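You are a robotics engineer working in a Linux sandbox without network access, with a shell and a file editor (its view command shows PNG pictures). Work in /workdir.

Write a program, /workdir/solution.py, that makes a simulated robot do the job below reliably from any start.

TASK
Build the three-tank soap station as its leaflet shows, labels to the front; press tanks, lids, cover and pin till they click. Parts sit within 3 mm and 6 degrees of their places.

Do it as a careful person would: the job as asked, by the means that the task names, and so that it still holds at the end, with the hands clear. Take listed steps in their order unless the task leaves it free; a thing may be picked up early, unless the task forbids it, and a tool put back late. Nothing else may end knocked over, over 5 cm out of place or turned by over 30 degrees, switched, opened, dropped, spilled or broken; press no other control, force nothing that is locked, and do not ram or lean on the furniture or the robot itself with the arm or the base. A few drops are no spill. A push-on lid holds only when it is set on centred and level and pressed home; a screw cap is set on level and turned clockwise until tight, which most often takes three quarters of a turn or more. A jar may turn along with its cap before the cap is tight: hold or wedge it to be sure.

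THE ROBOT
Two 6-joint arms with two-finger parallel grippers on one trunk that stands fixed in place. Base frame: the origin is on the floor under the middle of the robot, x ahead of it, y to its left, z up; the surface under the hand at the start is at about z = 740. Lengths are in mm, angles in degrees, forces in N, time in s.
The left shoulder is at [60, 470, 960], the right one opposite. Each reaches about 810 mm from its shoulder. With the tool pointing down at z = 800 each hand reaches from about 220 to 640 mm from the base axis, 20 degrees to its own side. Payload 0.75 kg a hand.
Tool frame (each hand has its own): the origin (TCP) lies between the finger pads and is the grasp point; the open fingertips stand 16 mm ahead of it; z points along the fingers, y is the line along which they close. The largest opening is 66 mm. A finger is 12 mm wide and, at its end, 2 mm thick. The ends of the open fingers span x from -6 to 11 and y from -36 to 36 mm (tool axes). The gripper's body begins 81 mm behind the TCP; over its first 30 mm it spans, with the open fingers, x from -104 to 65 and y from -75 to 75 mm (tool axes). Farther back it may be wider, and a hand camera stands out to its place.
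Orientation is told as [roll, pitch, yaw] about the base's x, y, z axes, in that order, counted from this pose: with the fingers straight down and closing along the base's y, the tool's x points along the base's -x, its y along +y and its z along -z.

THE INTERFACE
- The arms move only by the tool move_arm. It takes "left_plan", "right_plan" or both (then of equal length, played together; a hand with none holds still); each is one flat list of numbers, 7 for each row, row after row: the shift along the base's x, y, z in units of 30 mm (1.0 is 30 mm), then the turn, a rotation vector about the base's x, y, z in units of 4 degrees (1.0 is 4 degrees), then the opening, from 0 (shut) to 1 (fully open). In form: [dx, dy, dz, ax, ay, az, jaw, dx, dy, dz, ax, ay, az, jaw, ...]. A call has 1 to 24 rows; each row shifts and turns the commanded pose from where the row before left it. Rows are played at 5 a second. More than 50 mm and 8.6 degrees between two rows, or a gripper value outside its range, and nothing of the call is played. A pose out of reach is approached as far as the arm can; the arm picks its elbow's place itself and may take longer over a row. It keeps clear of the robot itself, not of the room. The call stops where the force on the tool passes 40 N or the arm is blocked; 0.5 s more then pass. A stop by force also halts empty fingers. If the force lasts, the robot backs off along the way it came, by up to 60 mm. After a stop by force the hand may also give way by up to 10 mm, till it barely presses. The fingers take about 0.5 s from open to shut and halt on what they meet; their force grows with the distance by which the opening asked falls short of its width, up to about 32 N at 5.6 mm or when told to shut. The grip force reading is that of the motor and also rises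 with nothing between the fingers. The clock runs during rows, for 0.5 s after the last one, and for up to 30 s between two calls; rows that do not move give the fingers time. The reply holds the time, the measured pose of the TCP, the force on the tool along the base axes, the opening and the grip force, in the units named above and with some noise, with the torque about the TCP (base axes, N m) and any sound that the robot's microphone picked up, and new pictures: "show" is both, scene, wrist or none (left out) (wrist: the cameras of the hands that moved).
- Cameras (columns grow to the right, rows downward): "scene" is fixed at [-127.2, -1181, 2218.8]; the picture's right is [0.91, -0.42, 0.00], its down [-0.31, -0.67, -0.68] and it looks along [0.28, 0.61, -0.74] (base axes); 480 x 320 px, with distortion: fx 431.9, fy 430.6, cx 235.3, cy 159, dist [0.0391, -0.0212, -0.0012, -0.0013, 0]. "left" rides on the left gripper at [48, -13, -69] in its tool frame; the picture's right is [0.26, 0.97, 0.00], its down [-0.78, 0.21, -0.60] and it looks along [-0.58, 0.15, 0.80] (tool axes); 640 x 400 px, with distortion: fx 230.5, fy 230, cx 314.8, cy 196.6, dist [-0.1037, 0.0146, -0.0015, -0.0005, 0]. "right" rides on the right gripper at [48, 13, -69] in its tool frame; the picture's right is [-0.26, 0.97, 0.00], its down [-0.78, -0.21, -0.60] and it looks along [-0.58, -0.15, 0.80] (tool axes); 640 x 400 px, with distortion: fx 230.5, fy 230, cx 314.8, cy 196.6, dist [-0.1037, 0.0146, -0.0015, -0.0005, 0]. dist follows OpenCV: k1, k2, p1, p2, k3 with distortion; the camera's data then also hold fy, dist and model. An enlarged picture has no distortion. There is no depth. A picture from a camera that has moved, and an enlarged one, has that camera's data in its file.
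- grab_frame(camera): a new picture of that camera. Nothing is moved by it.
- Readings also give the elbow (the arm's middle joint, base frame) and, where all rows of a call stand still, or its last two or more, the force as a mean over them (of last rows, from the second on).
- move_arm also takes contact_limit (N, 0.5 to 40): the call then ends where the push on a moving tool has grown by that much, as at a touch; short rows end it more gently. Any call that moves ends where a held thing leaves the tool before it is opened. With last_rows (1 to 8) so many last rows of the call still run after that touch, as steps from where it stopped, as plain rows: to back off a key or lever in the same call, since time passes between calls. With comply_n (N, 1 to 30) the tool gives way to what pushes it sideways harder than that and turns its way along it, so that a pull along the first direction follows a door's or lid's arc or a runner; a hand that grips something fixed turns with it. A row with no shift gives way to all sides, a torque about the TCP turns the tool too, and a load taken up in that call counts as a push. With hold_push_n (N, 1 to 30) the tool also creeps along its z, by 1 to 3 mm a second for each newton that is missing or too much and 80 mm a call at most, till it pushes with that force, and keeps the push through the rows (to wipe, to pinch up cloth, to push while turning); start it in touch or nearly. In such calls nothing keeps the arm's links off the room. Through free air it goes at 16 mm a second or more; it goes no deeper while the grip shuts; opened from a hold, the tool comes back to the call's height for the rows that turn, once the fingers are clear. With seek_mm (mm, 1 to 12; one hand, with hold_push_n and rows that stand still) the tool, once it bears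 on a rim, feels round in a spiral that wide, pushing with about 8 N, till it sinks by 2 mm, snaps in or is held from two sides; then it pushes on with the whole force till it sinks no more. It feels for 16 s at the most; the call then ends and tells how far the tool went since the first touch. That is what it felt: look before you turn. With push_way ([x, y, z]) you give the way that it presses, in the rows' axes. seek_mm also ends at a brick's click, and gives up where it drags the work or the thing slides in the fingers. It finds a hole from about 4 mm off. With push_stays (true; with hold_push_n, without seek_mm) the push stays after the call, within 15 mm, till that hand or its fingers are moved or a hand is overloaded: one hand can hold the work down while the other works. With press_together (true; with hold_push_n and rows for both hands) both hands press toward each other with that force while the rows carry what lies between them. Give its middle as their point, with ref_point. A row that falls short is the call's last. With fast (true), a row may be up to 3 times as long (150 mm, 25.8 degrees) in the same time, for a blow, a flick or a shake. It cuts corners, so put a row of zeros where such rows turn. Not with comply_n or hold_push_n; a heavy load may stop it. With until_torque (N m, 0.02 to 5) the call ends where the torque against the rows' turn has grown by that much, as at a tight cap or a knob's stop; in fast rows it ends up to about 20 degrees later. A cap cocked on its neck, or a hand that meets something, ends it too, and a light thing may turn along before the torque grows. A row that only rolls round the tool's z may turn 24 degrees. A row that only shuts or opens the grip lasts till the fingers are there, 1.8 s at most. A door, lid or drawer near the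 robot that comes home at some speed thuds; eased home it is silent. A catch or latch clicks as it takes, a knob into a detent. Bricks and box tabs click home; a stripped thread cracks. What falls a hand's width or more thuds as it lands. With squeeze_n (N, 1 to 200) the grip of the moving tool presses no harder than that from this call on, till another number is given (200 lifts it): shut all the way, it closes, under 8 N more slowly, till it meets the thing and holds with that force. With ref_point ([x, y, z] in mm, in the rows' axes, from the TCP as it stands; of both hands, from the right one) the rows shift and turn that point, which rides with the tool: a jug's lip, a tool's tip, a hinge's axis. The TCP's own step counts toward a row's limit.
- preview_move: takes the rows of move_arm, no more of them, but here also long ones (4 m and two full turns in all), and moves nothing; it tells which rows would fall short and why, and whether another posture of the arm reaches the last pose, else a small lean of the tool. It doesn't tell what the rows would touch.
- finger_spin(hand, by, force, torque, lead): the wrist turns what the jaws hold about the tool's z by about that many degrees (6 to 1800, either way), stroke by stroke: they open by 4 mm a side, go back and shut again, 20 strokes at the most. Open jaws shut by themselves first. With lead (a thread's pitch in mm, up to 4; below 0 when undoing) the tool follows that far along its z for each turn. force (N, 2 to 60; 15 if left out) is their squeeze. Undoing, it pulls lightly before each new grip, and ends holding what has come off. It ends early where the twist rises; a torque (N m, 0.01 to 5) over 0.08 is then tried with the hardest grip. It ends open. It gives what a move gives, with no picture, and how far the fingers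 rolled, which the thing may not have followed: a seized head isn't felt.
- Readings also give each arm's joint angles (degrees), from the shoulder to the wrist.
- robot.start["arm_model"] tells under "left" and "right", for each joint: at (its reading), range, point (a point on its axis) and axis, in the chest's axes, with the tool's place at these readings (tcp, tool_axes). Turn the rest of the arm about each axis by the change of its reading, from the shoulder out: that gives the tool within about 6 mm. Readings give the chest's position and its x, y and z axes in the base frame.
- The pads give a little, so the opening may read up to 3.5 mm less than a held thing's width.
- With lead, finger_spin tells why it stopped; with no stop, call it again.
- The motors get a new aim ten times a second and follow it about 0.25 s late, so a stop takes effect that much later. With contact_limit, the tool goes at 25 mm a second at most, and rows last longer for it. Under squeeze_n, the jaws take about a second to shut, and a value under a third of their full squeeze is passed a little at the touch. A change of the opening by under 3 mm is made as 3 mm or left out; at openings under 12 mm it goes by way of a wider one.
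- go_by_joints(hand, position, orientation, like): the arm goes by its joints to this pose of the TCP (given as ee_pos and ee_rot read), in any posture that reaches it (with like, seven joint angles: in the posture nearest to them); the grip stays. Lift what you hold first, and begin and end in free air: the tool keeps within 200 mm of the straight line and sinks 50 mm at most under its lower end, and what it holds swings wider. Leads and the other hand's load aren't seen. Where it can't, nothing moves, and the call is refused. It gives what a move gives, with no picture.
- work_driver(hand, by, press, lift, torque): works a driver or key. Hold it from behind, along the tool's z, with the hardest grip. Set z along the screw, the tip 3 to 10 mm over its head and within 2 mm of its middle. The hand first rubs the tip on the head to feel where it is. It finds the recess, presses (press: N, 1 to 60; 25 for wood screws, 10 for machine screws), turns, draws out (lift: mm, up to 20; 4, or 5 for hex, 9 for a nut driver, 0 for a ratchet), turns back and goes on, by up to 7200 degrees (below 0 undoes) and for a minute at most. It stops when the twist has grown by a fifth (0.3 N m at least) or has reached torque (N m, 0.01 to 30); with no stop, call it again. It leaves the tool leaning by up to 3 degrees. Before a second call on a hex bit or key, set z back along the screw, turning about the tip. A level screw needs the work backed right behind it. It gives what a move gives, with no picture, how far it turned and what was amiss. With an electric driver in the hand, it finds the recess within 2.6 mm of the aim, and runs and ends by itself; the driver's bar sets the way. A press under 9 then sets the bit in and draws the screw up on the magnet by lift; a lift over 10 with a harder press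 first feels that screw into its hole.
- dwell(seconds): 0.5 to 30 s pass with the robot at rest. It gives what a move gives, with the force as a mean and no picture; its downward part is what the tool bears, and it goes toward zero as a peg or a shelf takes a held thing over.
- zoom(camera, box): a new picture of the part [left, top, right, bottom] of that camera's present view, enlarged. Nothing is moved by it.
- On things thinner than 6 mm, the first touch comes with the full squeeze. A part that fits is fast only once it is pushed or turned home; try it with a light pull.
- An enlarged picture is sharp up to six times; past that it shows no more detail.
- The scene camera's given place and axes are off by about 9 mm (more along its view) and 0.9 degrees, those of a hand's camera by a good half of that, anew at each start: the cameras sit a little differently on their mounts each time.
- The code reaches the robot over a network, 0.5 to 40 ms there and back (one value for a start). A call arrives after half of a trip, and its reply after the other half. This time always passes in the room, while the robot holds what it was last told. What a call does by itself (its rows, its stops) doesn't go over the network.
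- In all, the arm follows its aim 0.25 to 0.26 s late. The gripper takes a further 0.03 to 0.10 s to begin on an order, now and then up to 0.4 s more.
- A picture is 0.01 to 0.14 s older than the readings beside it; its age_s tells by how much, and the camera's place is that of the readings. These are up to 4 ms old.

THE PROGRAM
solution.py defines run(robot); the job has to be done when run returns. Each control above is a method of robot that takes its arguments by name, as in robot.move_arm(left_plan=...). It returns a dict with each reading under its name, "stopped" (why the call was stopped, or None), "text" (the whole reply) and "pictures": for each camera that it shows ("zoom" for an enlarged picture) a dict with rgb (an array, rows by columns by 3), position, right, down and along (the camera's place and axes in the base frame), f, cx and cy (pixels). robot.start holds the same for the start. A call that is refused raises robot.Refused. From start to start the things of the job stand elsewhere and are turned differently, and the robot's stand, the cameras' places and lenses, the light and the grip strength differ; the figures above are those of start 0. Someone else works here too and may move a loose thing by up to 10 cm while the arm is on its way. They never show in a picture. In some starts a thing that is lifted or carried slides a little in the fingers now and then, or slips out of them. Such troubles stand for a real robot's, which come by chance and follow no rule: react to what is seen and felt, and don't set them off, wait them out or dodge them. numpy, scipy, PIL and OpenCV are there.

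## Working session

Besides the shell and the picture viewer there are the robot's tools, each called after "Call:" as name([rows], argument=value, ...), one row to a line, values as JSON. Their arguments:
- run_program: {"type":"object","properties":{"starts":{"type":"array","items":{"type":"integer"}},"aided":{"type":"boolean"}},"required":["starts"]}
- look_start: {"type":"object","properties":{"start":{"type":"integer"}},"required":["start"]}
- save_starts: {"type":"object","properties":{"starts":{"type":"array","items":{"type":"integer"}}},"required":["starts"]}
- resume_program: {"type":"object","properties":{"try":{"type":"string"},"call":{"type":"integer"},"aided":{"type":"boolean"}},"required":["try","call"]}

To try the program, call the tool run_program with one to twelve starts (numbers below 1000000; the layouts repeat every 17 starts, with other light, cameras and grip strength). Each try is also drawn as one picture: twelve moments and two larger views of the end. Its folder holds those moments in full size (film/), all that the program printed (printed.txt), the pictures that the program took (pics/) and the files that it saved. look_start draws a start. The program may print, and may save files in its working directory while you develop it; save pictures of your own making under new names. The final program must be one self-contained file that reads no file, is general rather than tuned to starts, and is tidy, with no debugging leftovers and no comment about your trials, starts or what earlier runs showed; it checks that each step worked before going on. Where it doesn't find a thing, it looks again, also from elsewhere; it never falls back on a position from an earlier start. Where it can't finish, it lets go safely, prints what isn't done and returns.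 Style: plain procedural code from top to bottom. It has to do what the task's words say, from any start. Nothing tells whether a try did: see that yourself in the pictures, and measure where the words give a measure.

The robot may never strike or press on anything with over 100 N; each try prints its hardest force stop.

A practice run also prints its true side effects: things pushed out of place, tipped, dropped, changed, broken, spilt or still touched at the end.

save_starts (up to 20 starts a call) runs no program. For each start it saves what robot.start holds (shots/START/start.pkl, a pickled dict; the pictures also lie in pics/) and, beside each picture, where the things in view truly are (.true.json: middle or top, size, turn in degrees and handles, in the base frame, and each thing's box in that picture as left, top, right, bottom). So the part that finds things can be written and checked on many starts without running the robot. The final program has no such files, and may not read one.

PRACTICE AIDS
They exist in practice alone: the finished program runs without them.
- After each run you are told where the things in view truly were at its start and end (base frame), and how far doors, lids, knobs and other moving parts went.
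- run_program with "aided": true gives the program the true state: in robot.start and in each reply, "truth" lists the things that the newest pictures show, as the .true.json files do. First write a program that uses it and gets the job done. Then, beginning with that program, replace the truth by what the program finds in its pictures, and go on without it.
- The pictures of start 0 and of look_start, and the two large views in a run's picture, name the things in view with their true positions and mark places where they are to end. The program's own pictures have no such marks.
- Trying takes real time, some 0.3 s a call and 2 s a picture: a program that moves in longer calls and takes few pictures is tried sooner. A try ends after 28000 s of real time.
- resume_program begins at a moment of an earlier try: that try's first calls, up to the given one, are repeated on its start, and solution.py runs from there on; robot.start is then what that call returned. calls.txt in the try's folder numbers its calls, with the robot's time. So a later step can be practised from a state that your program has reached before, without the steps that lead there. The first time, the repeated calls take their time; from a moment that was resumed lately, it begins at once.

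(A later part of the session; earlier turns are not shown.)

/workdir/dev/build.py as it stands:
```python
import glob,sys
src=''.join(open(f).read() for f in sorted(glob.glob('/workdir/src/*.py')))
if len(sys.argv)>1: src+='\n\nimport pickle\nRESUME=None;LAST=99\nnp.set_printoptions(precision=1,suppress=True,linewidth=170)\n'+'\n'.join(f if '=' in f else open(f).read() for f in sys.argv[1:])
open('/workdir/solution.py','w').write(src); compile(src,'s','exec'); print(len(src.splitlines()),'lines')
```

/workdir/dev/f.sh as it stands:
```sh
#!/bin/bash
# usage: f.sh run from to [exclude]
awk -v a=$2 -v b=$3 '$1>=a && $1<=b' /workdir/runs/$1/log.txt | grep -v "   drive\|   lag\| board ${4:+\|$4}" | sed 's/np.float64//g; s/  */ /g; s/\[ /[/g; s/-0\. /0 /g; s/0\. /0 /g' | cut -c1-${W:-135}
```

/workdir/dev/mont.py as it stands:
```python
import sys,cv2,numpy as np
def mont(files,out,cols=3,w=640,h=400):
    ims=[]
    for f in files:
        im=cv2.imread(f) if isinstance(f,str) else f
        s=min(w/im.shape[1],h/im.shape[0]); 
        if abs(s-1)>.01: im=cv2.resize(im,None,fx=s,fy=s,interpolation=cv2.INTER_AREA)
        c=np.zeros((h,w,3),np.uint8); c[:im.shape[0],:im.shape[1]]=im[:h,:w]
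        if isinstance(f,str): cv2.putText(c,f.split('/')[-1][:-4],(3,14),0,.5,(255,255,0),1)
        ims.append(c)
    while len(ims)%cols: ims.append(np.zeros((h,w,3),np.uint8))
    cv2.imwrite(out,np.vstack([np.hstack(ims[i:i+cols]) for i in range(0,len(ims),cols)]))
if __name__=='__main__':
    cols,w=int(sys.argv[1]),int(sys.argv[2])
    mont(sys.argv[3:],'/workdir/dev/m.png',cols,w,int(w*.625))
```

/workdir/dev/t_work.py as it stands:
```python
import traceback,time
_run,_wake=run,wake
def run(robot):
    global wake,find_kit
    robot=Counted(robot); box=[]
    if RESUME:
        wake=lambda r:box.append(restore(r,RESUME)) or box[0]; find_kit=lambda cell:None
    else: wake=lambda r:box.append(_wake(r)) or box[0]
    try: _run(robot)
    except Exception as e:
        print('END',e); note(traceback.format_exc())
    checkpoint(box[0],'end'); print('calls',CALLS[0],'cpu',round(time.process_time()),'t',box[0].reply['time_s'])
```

View /workdir/dev/m.png

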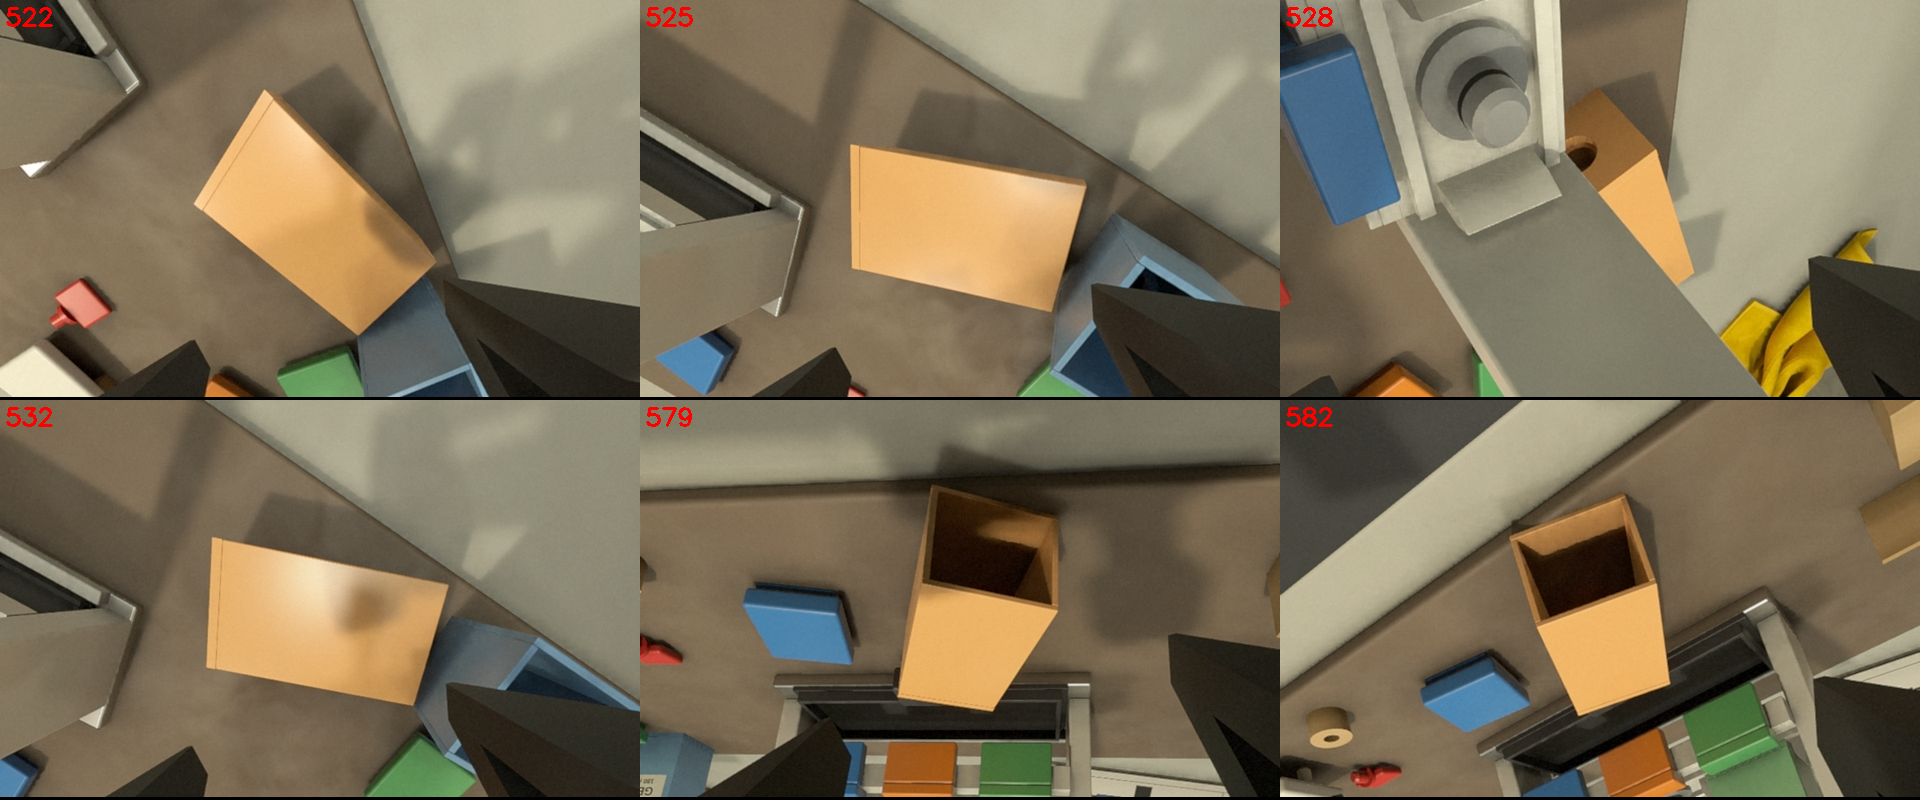

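```bash
cd /workdir; python3 dev/build.py dev/dbg.py dev/t_work.py; cat > dev/sum.sh <<'E'
#!/bin/bash
# usage: sum.sh run...
for r in "$@"; do echo "== $r"; grep "TROUBLE\|SLID\|nudge \| clear \|vanished\|thud\|pop\|Traceback\|stops so far" $r/log.txt | sed 's/np.float64//g; s/  */ /g; s/-0\. /0 /g; s/0\. /0 /g' | cut -c1-${W:-130}; done
E
chmod +x dev/sum.sh
```

```text
2488 lines
```

Call:
run_program(starts=[27,28,29,30,31,32], aided=true)

```text
start 27: the program ran to its end; ended at 1479 s after 1012 calls; force stops 1, the hardest at 42 N; side effects: none; picture: runs/029_start27/film.png
truly, at the start (base frame, mm): drip pan middle [570.0, 121.0, 758.0], turned 102.0 degrees; pump unit middle [382.0, 183.0, 776.0], turned -40.0 degrees; green push plate middle [417.0, 7.0, 770.0], turned 18.0 degrees; pump unit middle [345.0, 130.0, 778.0], turned -90.0 degrees; orange push plate middle [466.0, 187.0, 768.0], turned 142.0 degrees; pump unit middle [345.0, 55.0, 778.0], turned -90.0 degrees; blue push plate middle [445.0, 325.0, 750.0], turned 19.0 degrees; soap tank middle [590.0, -520.0, 799.0], turned -90.0 degrees; soap lid middle [489.0, -448.0, 758.0], turned 64.0 degrees; lotion tank middle [590.0, -340.0, 799.0], turned -90.0 degrees; lotion lid middle [475.0, -520.0, 758.0], turned -90.0 degrees; gel tank middle [590.0, -430.0, 799.0], turned -90.0 degrees; gel lid middle [485.0, -355.0, 758.0], turned -46.0 degrees; top cover middle [365.0, -430.0, 772.0], turned -90.0 degrees; lock pin middle [315.0, -144.0, 756.0], turned -11.0 degrees; tank stand middle [495.0, -150.0, 850.0], turned -90.0 degrees
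truly, at the end (base frame, mm): drip pan middle [477.0, -151.0, 768.0], turned -90.0 degrees; green push plate middle [463.0, -90.0, 818.0], turned -90.0 degrees; orange push plate middle [463.0, -150.0, 818.0], turned -90.0 degrees; blue push plate middle [463.0, -209.0, 818.0], turned -90.0 degrees; soap tank middle [500.0, -90.0, 881.0], turned -90.0 degrees; lotion tank middle [500.0, -150.0, 881.0], turned -90.0 degrees; lotion lid middle [500.0, -150.0, 933.0], turned -90.0 degrees; gel tank middle [500.0, -210.0, 881.0], turned -90.0 degrees; gel lid middle [500.0, -210.0, 933.0], turned -90.0 degrees; top cover middle [500.0, -150.0, 956.0], turned 90.0 degrees; lock pin middle [501.0, -150.0, 981.0], turned 91.0 degrees
the right arm stopped: stopped in row 2 (right hand): the force on the tool passed its limit at 42 N (the readings are from after the stop); the commanded pose is now the measured one
The soap station is built.
calls 1012 cpu 163 t 1479.0

start 28: the program ran to its end; ended at 2154 s after 1326 calls; force stops 0; side effects: none; picture: runs/029_start28/film.png
truly, at the start (base frame, mm): drip pan middle [509.0, 190.0, 758.0], turned -90.0 degrees; pump unit middle [295.0, 255.0, 778.0], turned -90.0 degrees; green push plate middle [457.0, 55.0, 768.0], turned -79.0 degrees; pump unit middle [295.0, 180.0, 778.0], turned -90.0 degrees; orange push plate middle [436.0, 213.0, 768.0], turned -84.0 degrees; pump unit middle [295.0, 105.0, 778.0], turned -90.0 degrees; blue push plate middle [409.0, 370.0, 750.0], turned 18.0 degrees; soap tank middle [524.0, -506.0, 773.0], turned -139.0 degrees; soap lid middle [425.0, -380.0, 758.0], turned -90.0 degrees; lotion tank middle [521.0, -267.0, 773.0], turned -117.0 degrees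; lotion lid middle [445.0, -486.0, 758.0], turned 74.0 degrees; gel tank middle [540.0, -380.0, 799.0], turned -90.0 degrees; gel lid middle [358.0, -178.0, 758.0], turned 179.0 degrees; top cover middle [315.0, -380.0, 772.0], turned -90.0 degrees; lock pin middle [299.0, 20.0, 756.0], turned 117.0 degrees; tank stand middle [445.0, -100.0, 850.0], turned -90.0 degrees
truly, at the end (base frame, mm): drip pan middle [430.0, -101.0, 768.0], turned -90.0 degrees; pump unit middle [451.0, -160.0, 822.0], turned 11.0 degrees; green push plate middle [413.0, -39.0, 818.0], turned -90.0 degrees; pump unit middle [451.0, -100.0, 822.0], turned -170.0 degrees; orange push plate middle [413.0, -100.0, 818.0], turned -90.0 degrees; pump unit middle [451.0, -40.0, 822.0], turned -101.0 degrees; blue push plate middle [413.0, -160.0, 818.0], turned -90.0 degrees; soap tank middle [450.0, -40.0, 881.0], turned -90.0 degrees; soap lid middle [450.0, -40.0, 933.0], turned -90.0 degrees; lotion tank middle [450.0, -100.0, 881.0], turned -90.0 degrees; lotion lid middle [450.0, -100.0, 933.0], turned -90.0 degrees; gel tank middle [450.0, -160.0, 881.0], turned -90.0 degrees; gel lid middle [450.0, -160.0, 933.0], turned -90.0 degrees; top cover middle [450.0, -100.0, 956.0], turned 90.0 degrees; lock pin middle [450.0, -100.0, 981.0], turned 90.0 degrees
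something has been moved
the green push plate does not lie as it did
The soap station is built.
calls 1326 cpu 271 t 2154.1

start 29: the program ran to its end; ended at 1715 s after 1147 calls; force stops 0; side effects: none; picture: runs/029_start29/film.png
truly, at the start (base frame, mm): drip pan middle [558.0, 110.0, 758.0], turned 74.0 degrees; pump unit middle [345.0, 205.0, 778.0], turned -90.0 degrees; green push plate middle [405.0, -126.0, 768.0], turned -178.0 degrees; pump unit middle [379.0, 145.0, 776.0], turned 166.0 degrees; orange push plate middle [433.0, 210.0, 772.0], turned -90.0 degrees; pump unit middle [418.0, 67.0, 776.0], turned 131.0 degrees; blue push plate middle [477.0, 321.0, 750.0], turned -17.0 degrees; soap tank middle [608.0, -551.0, 773.0], turned -38.0 degrees; soap lid middle [475.0, -430.0, 758.0], turned -90.0 degrees; lotion tank middle [590.0, -340.0, 799.0], turned -90.0 degrees; lotion lid middle [523.0, -513.0, 758.0], turned 34.0 degrees; gel tank middle [590.0, -430.0, 799.0], turned -90.0 degrees; gel lid middle [509.0, -311.0, 758.0], turned 99.0 degrees; top cover middle [365.0, -430.0, 772.0], turned -90.0 degrees; lock pin middle [298.0, -265.0, 749.0], turned 112.0 degrees; tank stand middle [495.0, -150.0, 850.0], turned -90.0 degrees
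truly, at the end (base frame, mm): drip pan middle [479.0, -150.0, 768.0], turned -90.0 degrees; green push plate middle [463.0, -91.0, 818.0], turned -90.0 degrees; orange push plate middle [463.0, -151.0, 818.0], turned -90.0 degrees; blue push plate middle [463.0, -211.0, 818.0], turned -90.0 degrees; soap tank middle [500.0, -90.0, 881.0], turned -90.0 degrees; lotion tank middle [500.0, -150.0, 881.0], turned -90.0 degrees; lotion lid middle [500.0, -150.0, 933.0], turned -90.0 degrees; gel tank middle [500.0, -210.0, 881.0], turned -90.0 degrees; gel lid middle [500.0, -210.0, 933.0], turned 90.0 degrees; top cover middle [500.0, -150.0, 956.0], turned 90.0 degrees; lock pin middle [499.0, -150.0, 981.0], turned 88.0 degrees
the soap tank does not sit in its place
the right arm stopped: stopped in row 24 (right hand): the held thing left the tool; the commanded pose is now the measured one
The soap station is built.
calls 1147 cpu 188 t 1715.4

start 30: the program ran to its end; ended at 1684 s after 1083 calls; force stops 0; side effects: none; picture: runs/029_start30/film.png
truly, at the start (base frame, mm): drip pan middle [508.0, 290.0, 758.0], turned -90.0 degrees; pump unit middle [295.0, 355.0, 778.0], turned -90.0 degrees; green push plate middle [460.0, 156.0, 768.0], turned -37.0 degrees; pump unit middle [332.0, 286.0, 776.0], turned 91.0 degrees; orange push plate middle [432.0, 335.0, 768.0], turned 95.0 degrees; pump unit middle [295.0, 205.0, 778.0], turned -90.0 degrees; blue push plate middle [415.0, 220.0, 768.0], turned 109.0 degrees; soap tank middle [552.0, -404.0, 773.0], turned -141.0 degrees; soap lid middle [409.0, -313.0, 758.0], turned 156.0 degrees; lotion tank middle [540.0, -190.0, 799.0], turned -90.0 degrees; lotion lid middle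 [462.0, -390.0, 758.0], turned 105.0 degrees; gel tank middle [540.0, -280.0, 799.0], turned -90.0 degrees; gel lid middle [433.0, -164.0, 758.0], turned -10.0 degrees; top cover middle [315.0, -280.0, 772.0], turned -90.0 degrees; lock pin middle [346.0, 180.0, 756.0], turned -46.0 degrees; tank stand middle [445.0, 0.0, 850.0], turned -90.0 degrees
truly, at the end (base frame, mm): drip pan middle [426.0, -1.0, 768.0], turned -90.0 degrees; green push plate middle [413.0, 59.0, 818.0], turned -90.0 degrees; orange push plate middle [413.0, 0.0, 818.0], turned -90.0 degrees; blue push plate middle [413.0, -60.0, 818.0], turned -90.0 degrees; soap tank middle [450.0, 60.0, 881.0], turned -90.0 degrees; soap lid middle [450.0, 60.0, 933.0], turned 90.0 degrees; lotion tank middle [450.0, 0.0, 881.0], turned -90.0 degrees; lotion lid middle [450.0, 0.0, 933.0], turned -90.0 degrees; gel tank middle [450.0, -60.0, 881.0], turned -90.0 degrees; gel lid middle [450.0, -60.0, 933.0], turned 90.0 degrees; top cover middle [450.0, 0.0, 956.0], turned 90.0 degrees; lock pin middle [451.0, 0.0, 982.0], turned 91.0 degrees
the left arm stopped: stopped in row 5 (left hand): the held thing left the tool; the commanded pose is now the measured one
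something has been moved
the right arm stopped: stopped in row 3 (right hand): the held thing left the tool; the commanded pose is now the measured one
The soap station is built.
calls 1083 cpu 202 t 1683.8

start 31: the program ran to its end; ended at 975 s after 540 calls; force stops 0; side effects: none; picture: runs/029_start31/film.png
truly, at the start (base frame, mm): drip pan middle [559.0, 240.0, 758.0], turned -90.0 degrees; pump unit middle [384.0, 281.0, 776.0], turned -169.0 degrees; green push plate middle [445.0, 99.0, 770.0], turned 112.0 degrees; pump unit middle [345.0, 230.0, 778.0], turned -90.0 degrees; orange push plate middle [433.0, 310.0, 772.0], turned -90.0 degrees; pump unit middle [408.0, 172.0, 776.0], turned -47.0 degrees; blue push plate middle [433.0, 230.0, 772.0], turned -90.0 degrees; soap tank middle [598.0, -463.0, 773.0], turned 71.0 degrees; soap lid middle [475.0, -330.0, 758.0], turned -90.0 degrees; lotion tank middle [590.0, -240.0, 799.0], turned -90.0 degrees; lotion lid middle [484.0, -415.0, 758.0], turned -33.0 degrees; gel tank middle [590.0, -330.0, 799.0], turned -90.0 degrees; gel lid middle [403.0, -116.0, 758.0], turned 80.0 degrees; top cover middle [365.0, -330.0, 772.0], turned -90.0 degrees; lock pin middle [357.0, 61.0, 756.0], turned 68.0 degrees; tank stand middle [495.0, -50.0, 850.0], turned -90.0 degrees
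truly, at the end (base frame, mm): drip pan middle [479.0, -51.0, 768.0], turned -90.0 degrees; pump unit middle [346.0, -13.0, 763.0], turned 89.0 degrees; green push plate middle [446.0, 98.0, 770.0], turned 112.0 degrees; pump unit middle [501.0, -51.0, 822.0], turned 15.0 degrees; orange push plate middle [433.0, 310.0, 772.0], turned -90.0 degrees; pump unit middle [500.0, 10.0, 822.0], turned -64.0 degrees; blue push plate middle [433.0, 230.0, 772.0], turned -90.0 degrees; soap tank middle [598.0, -463.0, 773.0], turned 71.0 degrees; soap lid middle [475.0, -330.0, 758.0], turned -90.0 degrees; lotion tank middle [590.0, -240.0, 799.0], turned -90.0 degrees; lotion lid middle [484.0, -415.0, 758.0], turned -33.0 degrees; gel tank middle [590.0, -330.0, 799.0], turned -90.0 degrees; gel lid middle [399.0, -115.0, 758.0], turned 82.0 degrees; top cover middle [365.0, -330.0, 772.0], turned -90.0 degrees; lock pin middle [357.0, 61.0, 756.0], turned 68.0 degrees
the fingers missed the gel pump
the fingers missed the gel pump
the gel pump is not where it seemed to be
the gel pump is not where it seemed to be
the gel pump is not where it seemed to be
the gel pump is not found
the gel pump is not found
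the gel pump could not be fitted
Not fitted: gel pump, orange push plate, green push plate, blue push plate, lotion tank, soap tank, gel tank, lotion lid, soap lid, gel lid, top cover, lock pin
calls 540 cpu 128 t 975.2

start 32: the program ran to its end; ended at 1615 s after 1077 calls; force stops 3, the hardest at 41 N; side effects: none; picture: runs/029_start32/film.png
truly, at the start (base frame, mm): drip pan middle [609.0, 190.0, 758.0], turned -90.0 degrees; pump unit middle [444.0, 225.0, 763.0], turned -40.0 degrees; green push plate middle [453.0, -21.0, 768.0], turned 105.0 degrees; pump unit middle [395.0, 180.0, 778.0], turned -90.0 degrees; orange push plate middle [483.0, 260.0, 772.0], turned -90.0 degrees; pump unit middle [395.0, 105.0, 778.0], turned -90.0 degrees; blue push plate middle [414.0, 339.0, 763.0], turned 122.0 degrees; soap tank middle [640.0, -470.0, 799.0], turned -90.0 degrees; soap lid middle [525.0, -380.0, 758.0], turned -90.0 degrees; lotion tank middle [640.0, -290.0, 799.0], turned -90.0 degrees; lotion lid middle [568.0, -458.0, 758.0], turned -168.0 degrees; gel tank middle [640.0, -380.0, 799.0], turned -90.0 degrees; gel lid middle [480.0, -247.0, 758.0], turned -2.0 degrees; top cover middle [415.0, -380.0, 772.0], turned -90.0 degrees; lock pin middle [410.0, -137.0, 756.0], turned 129.0 degrees; tank stand middle [545.0, -100.0, 850.0], turned -90.0 degrees
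truly, at the end (base frame, mm): drip pan middle [529.0, -101.0, 768.0], turned -90.0 degrees; green push plate middle [513.0, -40.0, 818.0], turned -90.0 degrees; pump unit middle [550.0, -40.0, 822.0], turned -120.0 degrees; orange push plate middle [513.0, -100.0, 818.0], turned -90.0 degrees; blue push plate middle [513.0, -161.0, 818.0], turned -90.0 degrees; soap tank middle [550.0, -40.0, 881.0], turned -90.0 degrees; soap lid middle [550.0, -40.0, 933.0], turned -90.0 degrees; lotion tank middle [550.0, -100.0, 881.0], turned -90.0 degrees; lotion lid middle [550.0, -100.0, 933.0], turned -90.0 degrees; gel tank middle [550.0, -160.0, 881.0], turned -90.0 degrees; gel lid middle [550.0, -160.0, 933.0], turned 90.0 degrees; top cover middle [550.0, -100.0, 956.0], turned -90.0 degrees; lock pin middle [550.0, -100.0, 981.0], turned 91.0 degrees
the green push plate does not lie as it did
the right arm stopped: stopped in row 2 (right hand): the force on the tool passed its limit at 40 N (the readings are from after the stop); the commanded pose is now the measured one
the right arm stopped: stopped in row 2 (right hand): the force on the tool passed its limit at 40 N (the readings are from after the stop); the commanded pose is now the measured one
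the right arm stopped: stopped in row 2 (right hand): the force on the tool passed its limit at 41 N (the readings are from after the stop); the commanded pose is now the measured one
The soap station is built.
calls 1077 cpu 175 t 1614.6
```

```bash
cd /workdir; dev/sum.sh runs/029_start{27,28,29,30,32}; grep CHECK runs/029_start31/log.txt | tr '\n' ';'; echo; dev/f.sh 029_start31 200 540 ' stand \|truth' | head -120
```

```text
== runs/029_start27
813 HEARD ['stops so far: 1, the hardest at 42 N', 'stopped in row 2 (right hand): the force on the tool passed its limit at 42 N 
860 HEARD ['heard: snap', 'stops so far: 1, the hardest at 42 N'] None
921 HEARD ['heard: snap', 'stops so far: 1, the hardest at 42 N'] None
985 HEARD ['heard: snap', 'stops so far: 1, the hardest at 42 N'] None
== runs/029_start28
62 clear gel lid False [ 383.1 -317.6 750 ]
70 clear gel lid True [ 374.2 -308.6 750 ]
74 vanished gel lid
74 TROUBLE something has been moved
94 clear gel lid False [ 383.3 -318. 750 ]
101 clear gel lid True [ 383.3 -318. 750 ]
431 TROUBLE the green push plate does not lie as it did
972 load gel tank 0.66 391 [ 2. -1.4 0 0.6 0.4 -0.1] 0.64 [ 3.5 -1.4 0.1 0.6 1.2 0 ] SLID
== runs/029_start29
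56 clear green push plate False [ 479.7 -370.7 750 ]
64 clear green push plate True [ 479.7 -370.7 750 ]
173 load drip pan 0.5 445 [ 2. -0.3 5.9 -0.2 4.3 0.1] 0.5 [ 2. -0.3 6.1 -0.3 4.4 0 ] SLID
616 TROUBLE the soap tank does not sit in its place
665 HEARD ['heard: thud', 'stopped in row 24 (right hand): the held thing left the tool; the commanded pose is now the measured on
666 TROUBLE the right arm stopped: stopped in row 24 (right hand): the held thing left the tool; the commanded pose is now the mea
1102 load lock pin 0.23 114 [ 0.1 0.2 0.5 -0.1 -0.1 0.1] 0.36 [ 0.5 0.2 -0.2 -3.6 -0.9 1.8] SLID
== runs/029_start30
83 load drip pan 0.45 868 [ 1.6 0.1 4. 0.1 4.7 0 ] 0.45 [1.8 0.3 3.9 0.1 4.9 0 ] SLID
368 HEARD ['heard: thud', 'stopped in row 5 (left hand): the held thing left the tool; the commanded pose is now the measured one'
369 TROUBLE the left arm stopped: stopped in row 5 (left hand): the held thing left the tool; the commanded pose is now the measur
439 vanished green push plate
439 TROUBLE something has been moved
888 HEARD ['heard: pop'] None
944 TROUBLE the right arm stopped: stopped in row 3 (right hand): the held thing left the tool; the commanded pose is now the meas
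== runs/029_start32
59 clear green push plate False [ 492.4 -476.7 759.8]
67 clear green push plate True [ 492.4 -476.7 759.8]
102 clear lock pin False [ 470.6 -297. 759.4]
111 clear lock pin True [ 508.8 -314.5 759.4]
418 TROUBLE the green push plate does not lie as it did
797 HEARD ['heard: pop'] None
821 HEARD ['stops so far: 1, the hardest at 40 N', 'stopped in row 2 (right hand): the force on the tool passed its limit at 40 N 
866 HEARD ['heard: snap', 'stops so far: 1, the hardest at 40 N'] None
884 HEARD ['stops so far: 2, the hardest at 40 N', 'stopped in row 2 (right hand): the force on the tool passed its limit at 40 N 
929 HEARD ['heard: snap', 'stops so far: 2, the hardest at 40 N'] None
947 HEARD ['stops so far: 3, the hardest at 41 N', 'stopped in row 2 (right hand): the force on the tool passed its limit at 41 N 
974 load top cover 0.61 265 [ 0.2 -0.1 0.7 -0.1 0.2 0.1] 0.7 [ 5.6 -0.2 5.3 0.2 0.3 0.3] SLID
989 HEARD ['heard: snap', 'stops so far: 3, the hardest at 41 N'] None
1048 HEARD ['heard: snap', 'stops so far: 3, the hardest at 41 N'] None
52 CHECKPOINT drip pan;127 CHECKPOINT soap pump;178 CHECKPOINT lotion pump;227 CHECKPOINT gel pump;277 CHECKPOINT gel pump;294 CHECKPOINT gel pump;308 CHECKPOINT gel pump;324 CHECKPOINT gel pump;344 CHECKPOINT gel pump;446 CHECKPOINT gel pump;540 CHECKPOINT end;
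200 load lotion pump 0.65 128 [-0.2 -0.1 0.1 0 0.2 0 ] 0.64 [-0.2 -0.1 0.2 0.1 0.4 -0.1] 
206 load lotion pump 0.53 259 [-0.2 0 0.3 -0.1 0.3 -0.1] 0.53 [-0.1 0.2 0.4 -0.2 0.5 -0.1] 
209 load lotion pump 0.59 256 [-0.1 -0.1 0.2 0 0.4 0 ] 0.28 [-2.3 -0.1 -3.4 0.1 -6.5 0.1] 
212 above [0.2 -0.4 0 0 0 0 ]
213 push 1.5 [-0.1 -0.3 0.3 0 -0.2 -0.3] [1. -2.6 1.5] 14.6
214 push 1.0 [-0.4 -0.5 -0.8 -0.1 -0.1 -0.3] [0 -0.8 2.3] 14.6
215 push 1.0 [-0.2 -0.4 -1.8 -0.1 -0.1 -0.4] [-0.9 -0.9 2.5] 14.6
216 push 1.0 [-0.3 -0.3 -0.8 -0.1 -0.1 -0.4] [1.3 -1.8 2.5] 14.6
217 push 1.0 [-0.1 -0.4 -1.2 -0.1 -0.1 -0.5] [0.4 -1.2 1.6] 14.6
218 push 2.0 [-0.4 -0.5 -0.7 -0.1 0.1 -0.2] [2.9 -6.8 2.4] 14.6
227 seat lotion pump 0.61 328 123 [0.3 -0.3 0.2 0.3 0 0.2] [-0.2 0.1 0.2]
227 CHECKPOINT gel pump
234 inspect gel pump 2 0.7 193 193 -28 1
234 plan gel pump [('left', (16.0), 153, 77), ('right', (16.0), 110, 0)]
239 take gel pump 0.7 198 [-0.7 -0.5 0.7 -0.1 0 -0.1]
241 at grip [-0.3 0.8 -0.5 0.1 0.2 -0.1]
242 width 14.6 16.0
243 push 1.0 [1.2 -0.1 -0.1 0 0.1 0 ] [3.4 -0.7 -4.1] 14.6
244 push 1.0 [-0.9 0 -1. 0 0.1 -0.1] [-1.7 -0.4 -3.2] 14.6
245 push 1.0 [0.8 -0.1 0.2 0 0.4 -0.1] [4.4 0.3 -3.9] 14.6
246 push 1.0 [-0.7 0.1 -0.2 0 0.3 -0.2] [-1.7 -0.2 -4.2] 14.6
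248 load gel pump 0.65 129 [-0.1 -0.2 -0.2 0.1 -0.5 0.1] 0.66 [-0.2 -0.5 -0.3 0.3 -0.7 0.4] 
252 load gel pump 0.51 125 [-0.2 -0.4 -0.1 0.1 -0.7 0.1] 0.45 [0.5 0.6 6.8 -0.8 6. -0.6] 
257 push 1.0 [0.3 1.3 -2.5 0.1 0.4 0.2] [-1.7 1.2 12.4] 14.6
257 put [-0.2 -1.5 1.4 -0.1 -0.4 -0.2]
261 plan gel pump [('right', (16.0), 110, 0)]
268 take gel pump 0.56 210 [-1.6 -3.3 0.4 -0.2 -0.2 -3.1]
275 at grip [0.4 0 -0.1 0 0 0 ]
276 width 0.0 16.0
276 TROUBLE the fingers missed the gel pump
277 CHECKPOINT gel pump
285 inspect gel pump 2 0.31 36 36 -54 79
285 plan gel pump [('right', (16.0), 110, 0)]
290 take gel pump 0.55 196 [-2.3 3.5 5.8 -0.2 -0.4 -1.7]
292 at grip [0.3 0 0.6 0.2 -0.2 0.3]
293 width 0.0 16.0
293 TROUBLE the fingers missed the gel pump
294 CHECKPOINT gel pump
302 inspect gel pump 2 0.29 22 22 -51 78
305 inspect gel pump 3 0.25 9 9 -114 80
308 inspect gel pump 4 0.12 -103 -103 -141 67
308 TROUBLE the gel pump is not where it seemed to be
308 CHECKPOINT gel pump
318 gel pump [349.6 -17.6 756. ] 896 0.35 18 174 102
318 gel pump [314.7 -11.1 756. ] 336 0.34 18 189 90
318 gel pump [271.5 -313.4 756. ] 752 0.23 0 76 84
318 gel pump [491.1 482.3 756. ] 704 0.13 -23 219 19
318 gel pump [304.6 486. 756. ] 1008 0.14 -10 106 82
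318 gel pump [308.6 431.6 756. ] 880 0.18 -6 114 17
324 inspect gel pump 2 0.17 -29 -29 -56 67
324 TROUBLE the gel pump is not where it seemed to be
324 CHECKPOINT gel pump
334 gel pump [349.1 -16.5 756. ] 816 0.38 24 174 98
334 gel pump [314.3 -10.1 756. ] 272 0.32 13 180 91
334 gel pump [501.4 485.5 756. ] 544 0.13 -22 197 85
334 gel pump [700.5 69.6 756. ] 448 0.15 -21 246 167
334 gel pump [564.6 486. 756. ] 704 0.1 -31 221 82
334 gel pump [640.5 -583.3 756. ] 624 0.12 -14 121 63
340 inspect gel pump 2 0.3 25 25 -70 79
344 inspect gel pump 3 0.17 -52 -52 -85 86
344 TROUBLE the gel pump is not where it seemed to be
344 CHECKPOINT gel pump
354 gel pump [348.9 -16.6 756. ] 816 0.35 20 189 77
354 gel pump [703. 73.4 756. ] 240 0.17 -15 217 15
354 gel pump [314.2 -10.2 756. ] 272 0.26 3 178 91
354 gel pump [593.4 -538.9 756. ] 528 0.2 -3 98 158
354 gel pump [572.8 484. 756. ] 720 0.1 -30 225 90
354 gel pump [623.9 -585.7 756. ] 560 0.13 -11 105 76
400 gel pump [337. -13.2 756. ] 1456 0.28 21 486 82
400 gel pump [269.6 -528.4 756. ] 768 0.11 -43 329 68
400 gel pump [269.3 494.2 756. ] 720 0.1 -31 218 75
400 gel pump [270 -573.2 756. ] 432 0.11 -47 360 81
400 gel pump [438.8 -604.9 756. ] 752 0.12 -28 238 80
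446 gel pump [337.1 -12.5 756. ] 1504 0.28 19 475 81
446 gel pump [270.3 -567.8 756. ] 816 0.09 -57 386 84
446 gel pump [269.5 494.2 756. ] 720 0.1 -30 219 76
446 gel pump [270.2 -523.1 756. ] 448 0.09 -45 309 89
446 gel pump [430.4 -605.7 756. ] 688 0.12 -31 261 80
446 TROUBLE the gel pump is not found
446 CHECKPOINT gel pump
492 gel pump [340.7 -15.8 756. ] 1488 0.27 14 486 82
492 gel pump [270.3 -280 756. ] 864 0.08 -69 440 86
492 gel pump [270.6 -324.5 756. ] 480 0.08 -74 468 81
492 gel pump [270.4 -571.8 756. ] 816 0.11 -48 367 75
492 gel pump [271. 491.9 756. ] 912 0.09 -32 215 72
492 gel pump [268.8 -235.1 756. ] 416 0.1 -54 396 82
538 gel pump [340.5 -13.1 756. ] 1424 0.27 13 476 81
538 gel pump [270.6 -563.7 756. ] 832 0.09 -60 401 74
538 gel pump [269.8 492.1 756. ] 832 0.1 -30 214 74
538 gel pump [701.7 87.9 756. ] 272 0.14 -51 494 167
538 TROUBLE the gel pump is not found
540 CHECKPOINT end
```

```bash
cd /workdir && wc -l src/* && cat dev/lib.py && cat dev/build.py && cat dev/lg.sh dev/f.sh dev/sum.sh
```

```text
   213 src/10_geom.py
   102 src/20_shapes.py
    65 src/25_arm.py
   285 src/30_vision.py
   171 src/40_motion.py
   119 src/45_calib.py
   159 src/50_route.py
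    91 src/55_kinds.py
   408 src/60_find.py
   299 src/70_plan.py
   487 src/80_work.py
    35 src/90_main.py
  2434 total
import glob,pickle,sys,os,json,time
for _f in sorted(glob.glob('/workdir/src/*.py')): exec(compile(open(_f).read(),_f,'exec'),globals())
sys.path.insert(0,'/workdir/dev')
from mont import mont
np.set_printoptions(precision=2,suppress=True,linewidth=170)
def load(f): return pickle.load(open(f,'rb'))
def draw(view,items,scale=1,others=(),gamma=1):
    im=cv2.resize(view.rgb[:,:,::-1],None,fx=scale,fy=scale,interpolation=cv2.INTER_CUBIC).copy()
    if gamma!=1: im=(255*(im/255.)**gamma).astype(np.uint8)
    for shape,T in items:
        e=visible_edges(shape,T,view,others)
        for p,o in zip(e.pixels,e.outer):
            cv2.circle(im,tuple(np.round(((p+.5)*scale-.5)*16).astype(int)),16,(255,0,255) if o else (255,255,0),-1,cv2.LINE_AA,4)
    return im
def fit_model(fn,P,free,obs,spacing=2,reaches=(12,8,5,4,3),colour=None,prior=None,verbose=True):
    """obs: list of dict(T=pose, views=[...], others=[], prior=6x6, colour); refines P[free] and the poses."""
    P=dict(P); P0=dict(P)
    for o in obs: o.setdefault('T0',o['T'])
    for reach in reaches:
        shape=make_shape(fn(Record(**P)),spacing)
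        D=[]
        for k in free:
            Q=dict(P); Q[k]+=.01
            c=(np.vstack([p.points for p in fn(Record(**Q))])-shape.corners)/.01
            s=shape.source; D.append(c[s[:,0].astype(int)]*(1-s[:,2:])+c[s[:,1].astype(int)]*s[:,2:])
        D=np.array(D).reshape(len(free),len(shape.points),3); dp=np.zeros(len(free)); n=len(free)
        sets=[]
        for i,o in enumerate(obs):
            for v in o['views']:
                off=getattr(v,'off',np.eye(4))
                e=visible_edges(shape,o['T']@off,v,o.get('others',()))
                if len(e.index)>3:
                    e.offsets,e.merits=edge_candidates(e,reach+1,o.get('colour',colour)); sets.append((i,e,off))
        for sigma in np.array([.6,.45,.3,.25,.25])*reach:
            N=n+6*len(obs); H=np.zeros((N,N)); g=np.zeros(N); tot=np.zeros((len(obs),2))
            for i,e,off in sets:
                T=obs[i]['T']; w=apply(T@off,e.points+np.einsum('k,kni->ni',dp,D[:,e.index]))
                miss,wt=match_edges(e,w,sigma); Jp=pixel_slopes(e,w,T[:3,3])
                J=np.c_[np.einsum('kni,ni->nk',D[:,e.index],Jp[:,:3]@(T@off)[:3,:3]),Jp]; ix=np.r_[np.arange(n),n+6*i+np.arange(6)]
                H[np.ix_(ix,ix)]+=J.T@(J*wt[:,None]); g[ix]+=J.T@(wt*miss); tot[i]+=wt.sum(),len(wt)
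            for i,o in enumerate(obs):
                pr=o.get('prior',information(10,10,10,5,5,5)); ix=n+6*i+np.arange(6)
                H[np.ix_(ix,ix)]+=pr; g[ix]+=pr@step_between(o['T'],o['T0'])
            H[np.arange(n),np.arange(n)]+=.5; g[:n]+=.5*(np.array([P0[k]-P[k] for k in free])-dp)
            x=np.linalg.solve(H,g); dp+=x[:n]
            for i,o in enumerate(obs): o['T']=stepped(o['T'],x[n+6*i:][:6])
        for k,d in zip(free,dp): P[k]+=d
    sd=np.sqrt(np.diag(np.linalg.inv(H)))
    if verbose: print(', '.join('%s=%.2f%s'%(k,P[k],'?' if s>.3 else '') for k,s in zip(free,sd))); print('scores',tot[:,0]/np.maximum(tot[:,1],1))
    return P,make_shape(fn(Record(**P)),spacing)
def note(*a): print(*a)
def note_truth(*a): pass
def unpack(run):
    arms,marks,S,truths,data=load(run+'/data.pkl'); A={a.hand:a for a in arms}; out=[]
    for name,t,vs in data:
        out.append((name,t,[Record(rgb=cv2.imdecode(v.jpg,1),K=v.K,size=v.size,arm=A[v.hand],joints=v.joints,cast=getattr(A[v.hand],'cast',{'left':(.05,-.1),'right':(.01,-.13)}[v.hand]),T=camera_pose(A[v.hand],v.joints),cache={}) for v in vs]))
    return marks,S,truths,out
def truths_of(s):
    th={}
    for c in ['scene','left','right']:
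        for t in json.load(open(f'/workdir/shots/{s}/pics/000_{c}.true.json'))['things']: th[(t['name'],tuple(t['centre']))]=t
    return list(th.values())
def truth_pose(kind,t):
    r=min(kind.rests,key=lambda r:abs(tilt_of(r)-t['tilt'])) if t['tilt']>45 else np.eye(4)
    R=turn(EZ,t['yaw']+90)@r[:3,:3]
    T=pose(np.array(t['centre'])-R@kind.shape.centre,R); low=apply(T,kind.shape.corners)[:,2].min()
    return shifted(T,[0,0,(t['foot_top_z'][0] if t['tilt']<45 or kind is PLATE else 750 if t['centre'][2]>752 else 740)-low])
def fake_cell(s):
    st=load(f'/workdir/shots/{s}/start.pkl'); th=truths_of(s); S=pose(np.array([t for t in th if t['name']=='tank stand'][0]['centre'])-[0,0,100])
    cell=Record(arms=[make_arm(st,h) for h in('left','right')],marks=dict(stand=Record(shape=STAND,T=S),board=Record(shape=BOARD,T=S)),parts=make_parts())
    for a in cell.arms: a.joints=a.parked
    for p in cell.parts:
        c=[t for t in th if t['name']==('pump unit' if p.kind is PUMP else p.name)]
        if c: th.remove(c[0]); p.T=truth_pose(p.kind,c[0])
    return cell
def unpack_views(A,vs):
    return [Record(rgb=cv2.imdecode(v.jpg,1),K=v.K,size=v.size,arm=A[v.hand],joints=v.joints,cast=A[v.hand].cast,fingers=finger_blockers(inv(stepped(A[v.hand].camera,A[v.hand].error[12:])),v.width),T=camera_pose(A[v.hand],v.joints),cache={}) for v in vs]
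def survey_cell(run):
    arms,marks,cov,vs=load(run+'/data.pkl')
    cell=Record(arms=arms,marks={k:Record(shape=STAND if k=='stand' else BOARD,outline=STAND if k=='stand' else BOARD,T=T) for k,T in marks.items()},cov=cov,parts=make_parts())
    return cell,unpack_views({a.hand:a for a in arms},vs)
def ck_cell(path):
    st=load(path)
    cell=Record(arms=[Record(**{'held':None,**a}) for a in st['arms']],marks={k:Record(shape=STAND if k=='stand' else BOARD,outline=STAND if k=='stand' else BOARD,T=T) for k,T in st['marks'].items()},cov=st['cov'],parts=make_parts(),heard='')
    for p,d in zip(cell.parts,st['parts']): vars(p).update(d)
    return cell
def pic_view(cell,f,hand=None,width=None):
    j=json.load(open(f[:-4]+'.json')); j['rgb']=cv2.imread(f)[:,:,::-1].copy()
    best=None
    for a in cell.arms:
        if hand and a.hand!=hand: continue
        T=shifted(camera_of(j)@inv(a.camera),-a.shoulder); a.joints=backward(T)
        if width is not None: a.width=width
        return arm_view(a,j)
def ck_views(ck):
    """the pictures taken from the posture in which a checkpoint was made"""
    cell=ck_cell(ck); out=[]
    for a in cell.arms:
        q=a.joints.copy(); C=pose(a.shoulder)@forward(q)[0]@a.camera
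        for f in sorted(glob.glob(os.path.dirname(ck)+'/pics/*.json')):
            j=json.load(open(f))
            if 'position' in j and np.linalg.norm(np.array(j['position'])-C[:3,3])<1.0 and np.abs(a.joints-a.parked).max()>10: out.append(pic_view(cell,f[:-5]+'.png',a.hand))
    return cell,out
def pic_of(run,call):
    fs=[f for f in sorted(glob.glob(run+'/pics/*.png'),key=lambda f:int(os.path.basename(f).split('_')[0])) if not os.path.basename(f).startswith('000')]
    pc=[int(l.split()[0]) for l in open(run+'/calls.txt') if l.split()[-1] in('zoom','grab_frame')]
    return dict(zip(pc[-len(fs):],fs))[call]
def show(run,calls,cols=3,w=640,h=400,gamma=.7):
    ims=[]
    for c in calls:
        im=(255*(cv2.imread(pic_of(run,c))/255.)**gamma).astype(np.uint8); cv2.putText(im,str(c),(5,25),0,.8,(0,0,255),2); ims.append(im)
    mont(ims,'/workdir/dev/m.png',cols,w,h)
import glob,sys
src=''.join(open(f).read() for f in sorted(glob.glob('/workdir/src/*.py')))
if len(sys.argv)>1: src+='\n\nimport pickle\nRESUME=None;LAST=99\nnp.set_printoptions(precision=1,suppress=True,linewidth=170)\n'+'\n'.join(f if '=' in f else open(f).read() for f in sys.argv[1:])
open('/workdir/solution.py','w').write(src); compile(src,'s','exec'); print(len(src.splitlines()),'lines')
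#!/bin/bash
# usage: lg.sh run from to
grep -v "   drive\|   lag\| board \| stand \(left\|right\)" /workdir/runs/$1/log.txt | awk -v a=${2:-39} -v b=${3:-99999} '$1>a && $1<=b' | sed 's/np.float64//g; s/  */ /g; s/\[ /[/g' | cut -c1-${4:-170}
#!/bin/bash
# usage: f.sh run from to [exclude]
awk -v a=$2 -v b=$3 '$1>=a && $1<=b' /workdir/runs/$1/log.txt | grep -v "   drive\|   lag\| board ${4:+\|$4}" | sed 's/np.float64//g; s/  */ /g; s/\[ /[/g; s/-0\. /0 /g; s/0\. /0 /g' | cut -c1-${W:-135}
#!/bin/bash
# usage: sum.sh run...
for r in "$@"; do echo "== $r"; grep "TROUBLE\|SLID\|nudge \| clear \|vanished\|thud\|pop\|Traceback\|stops so far" $r/log.txt | sed 's/np.float64//g; s/  */ /g; s/-0\. /0 /g; s/0\. /0 /g' | cut -c1-${W:-130}; done
```

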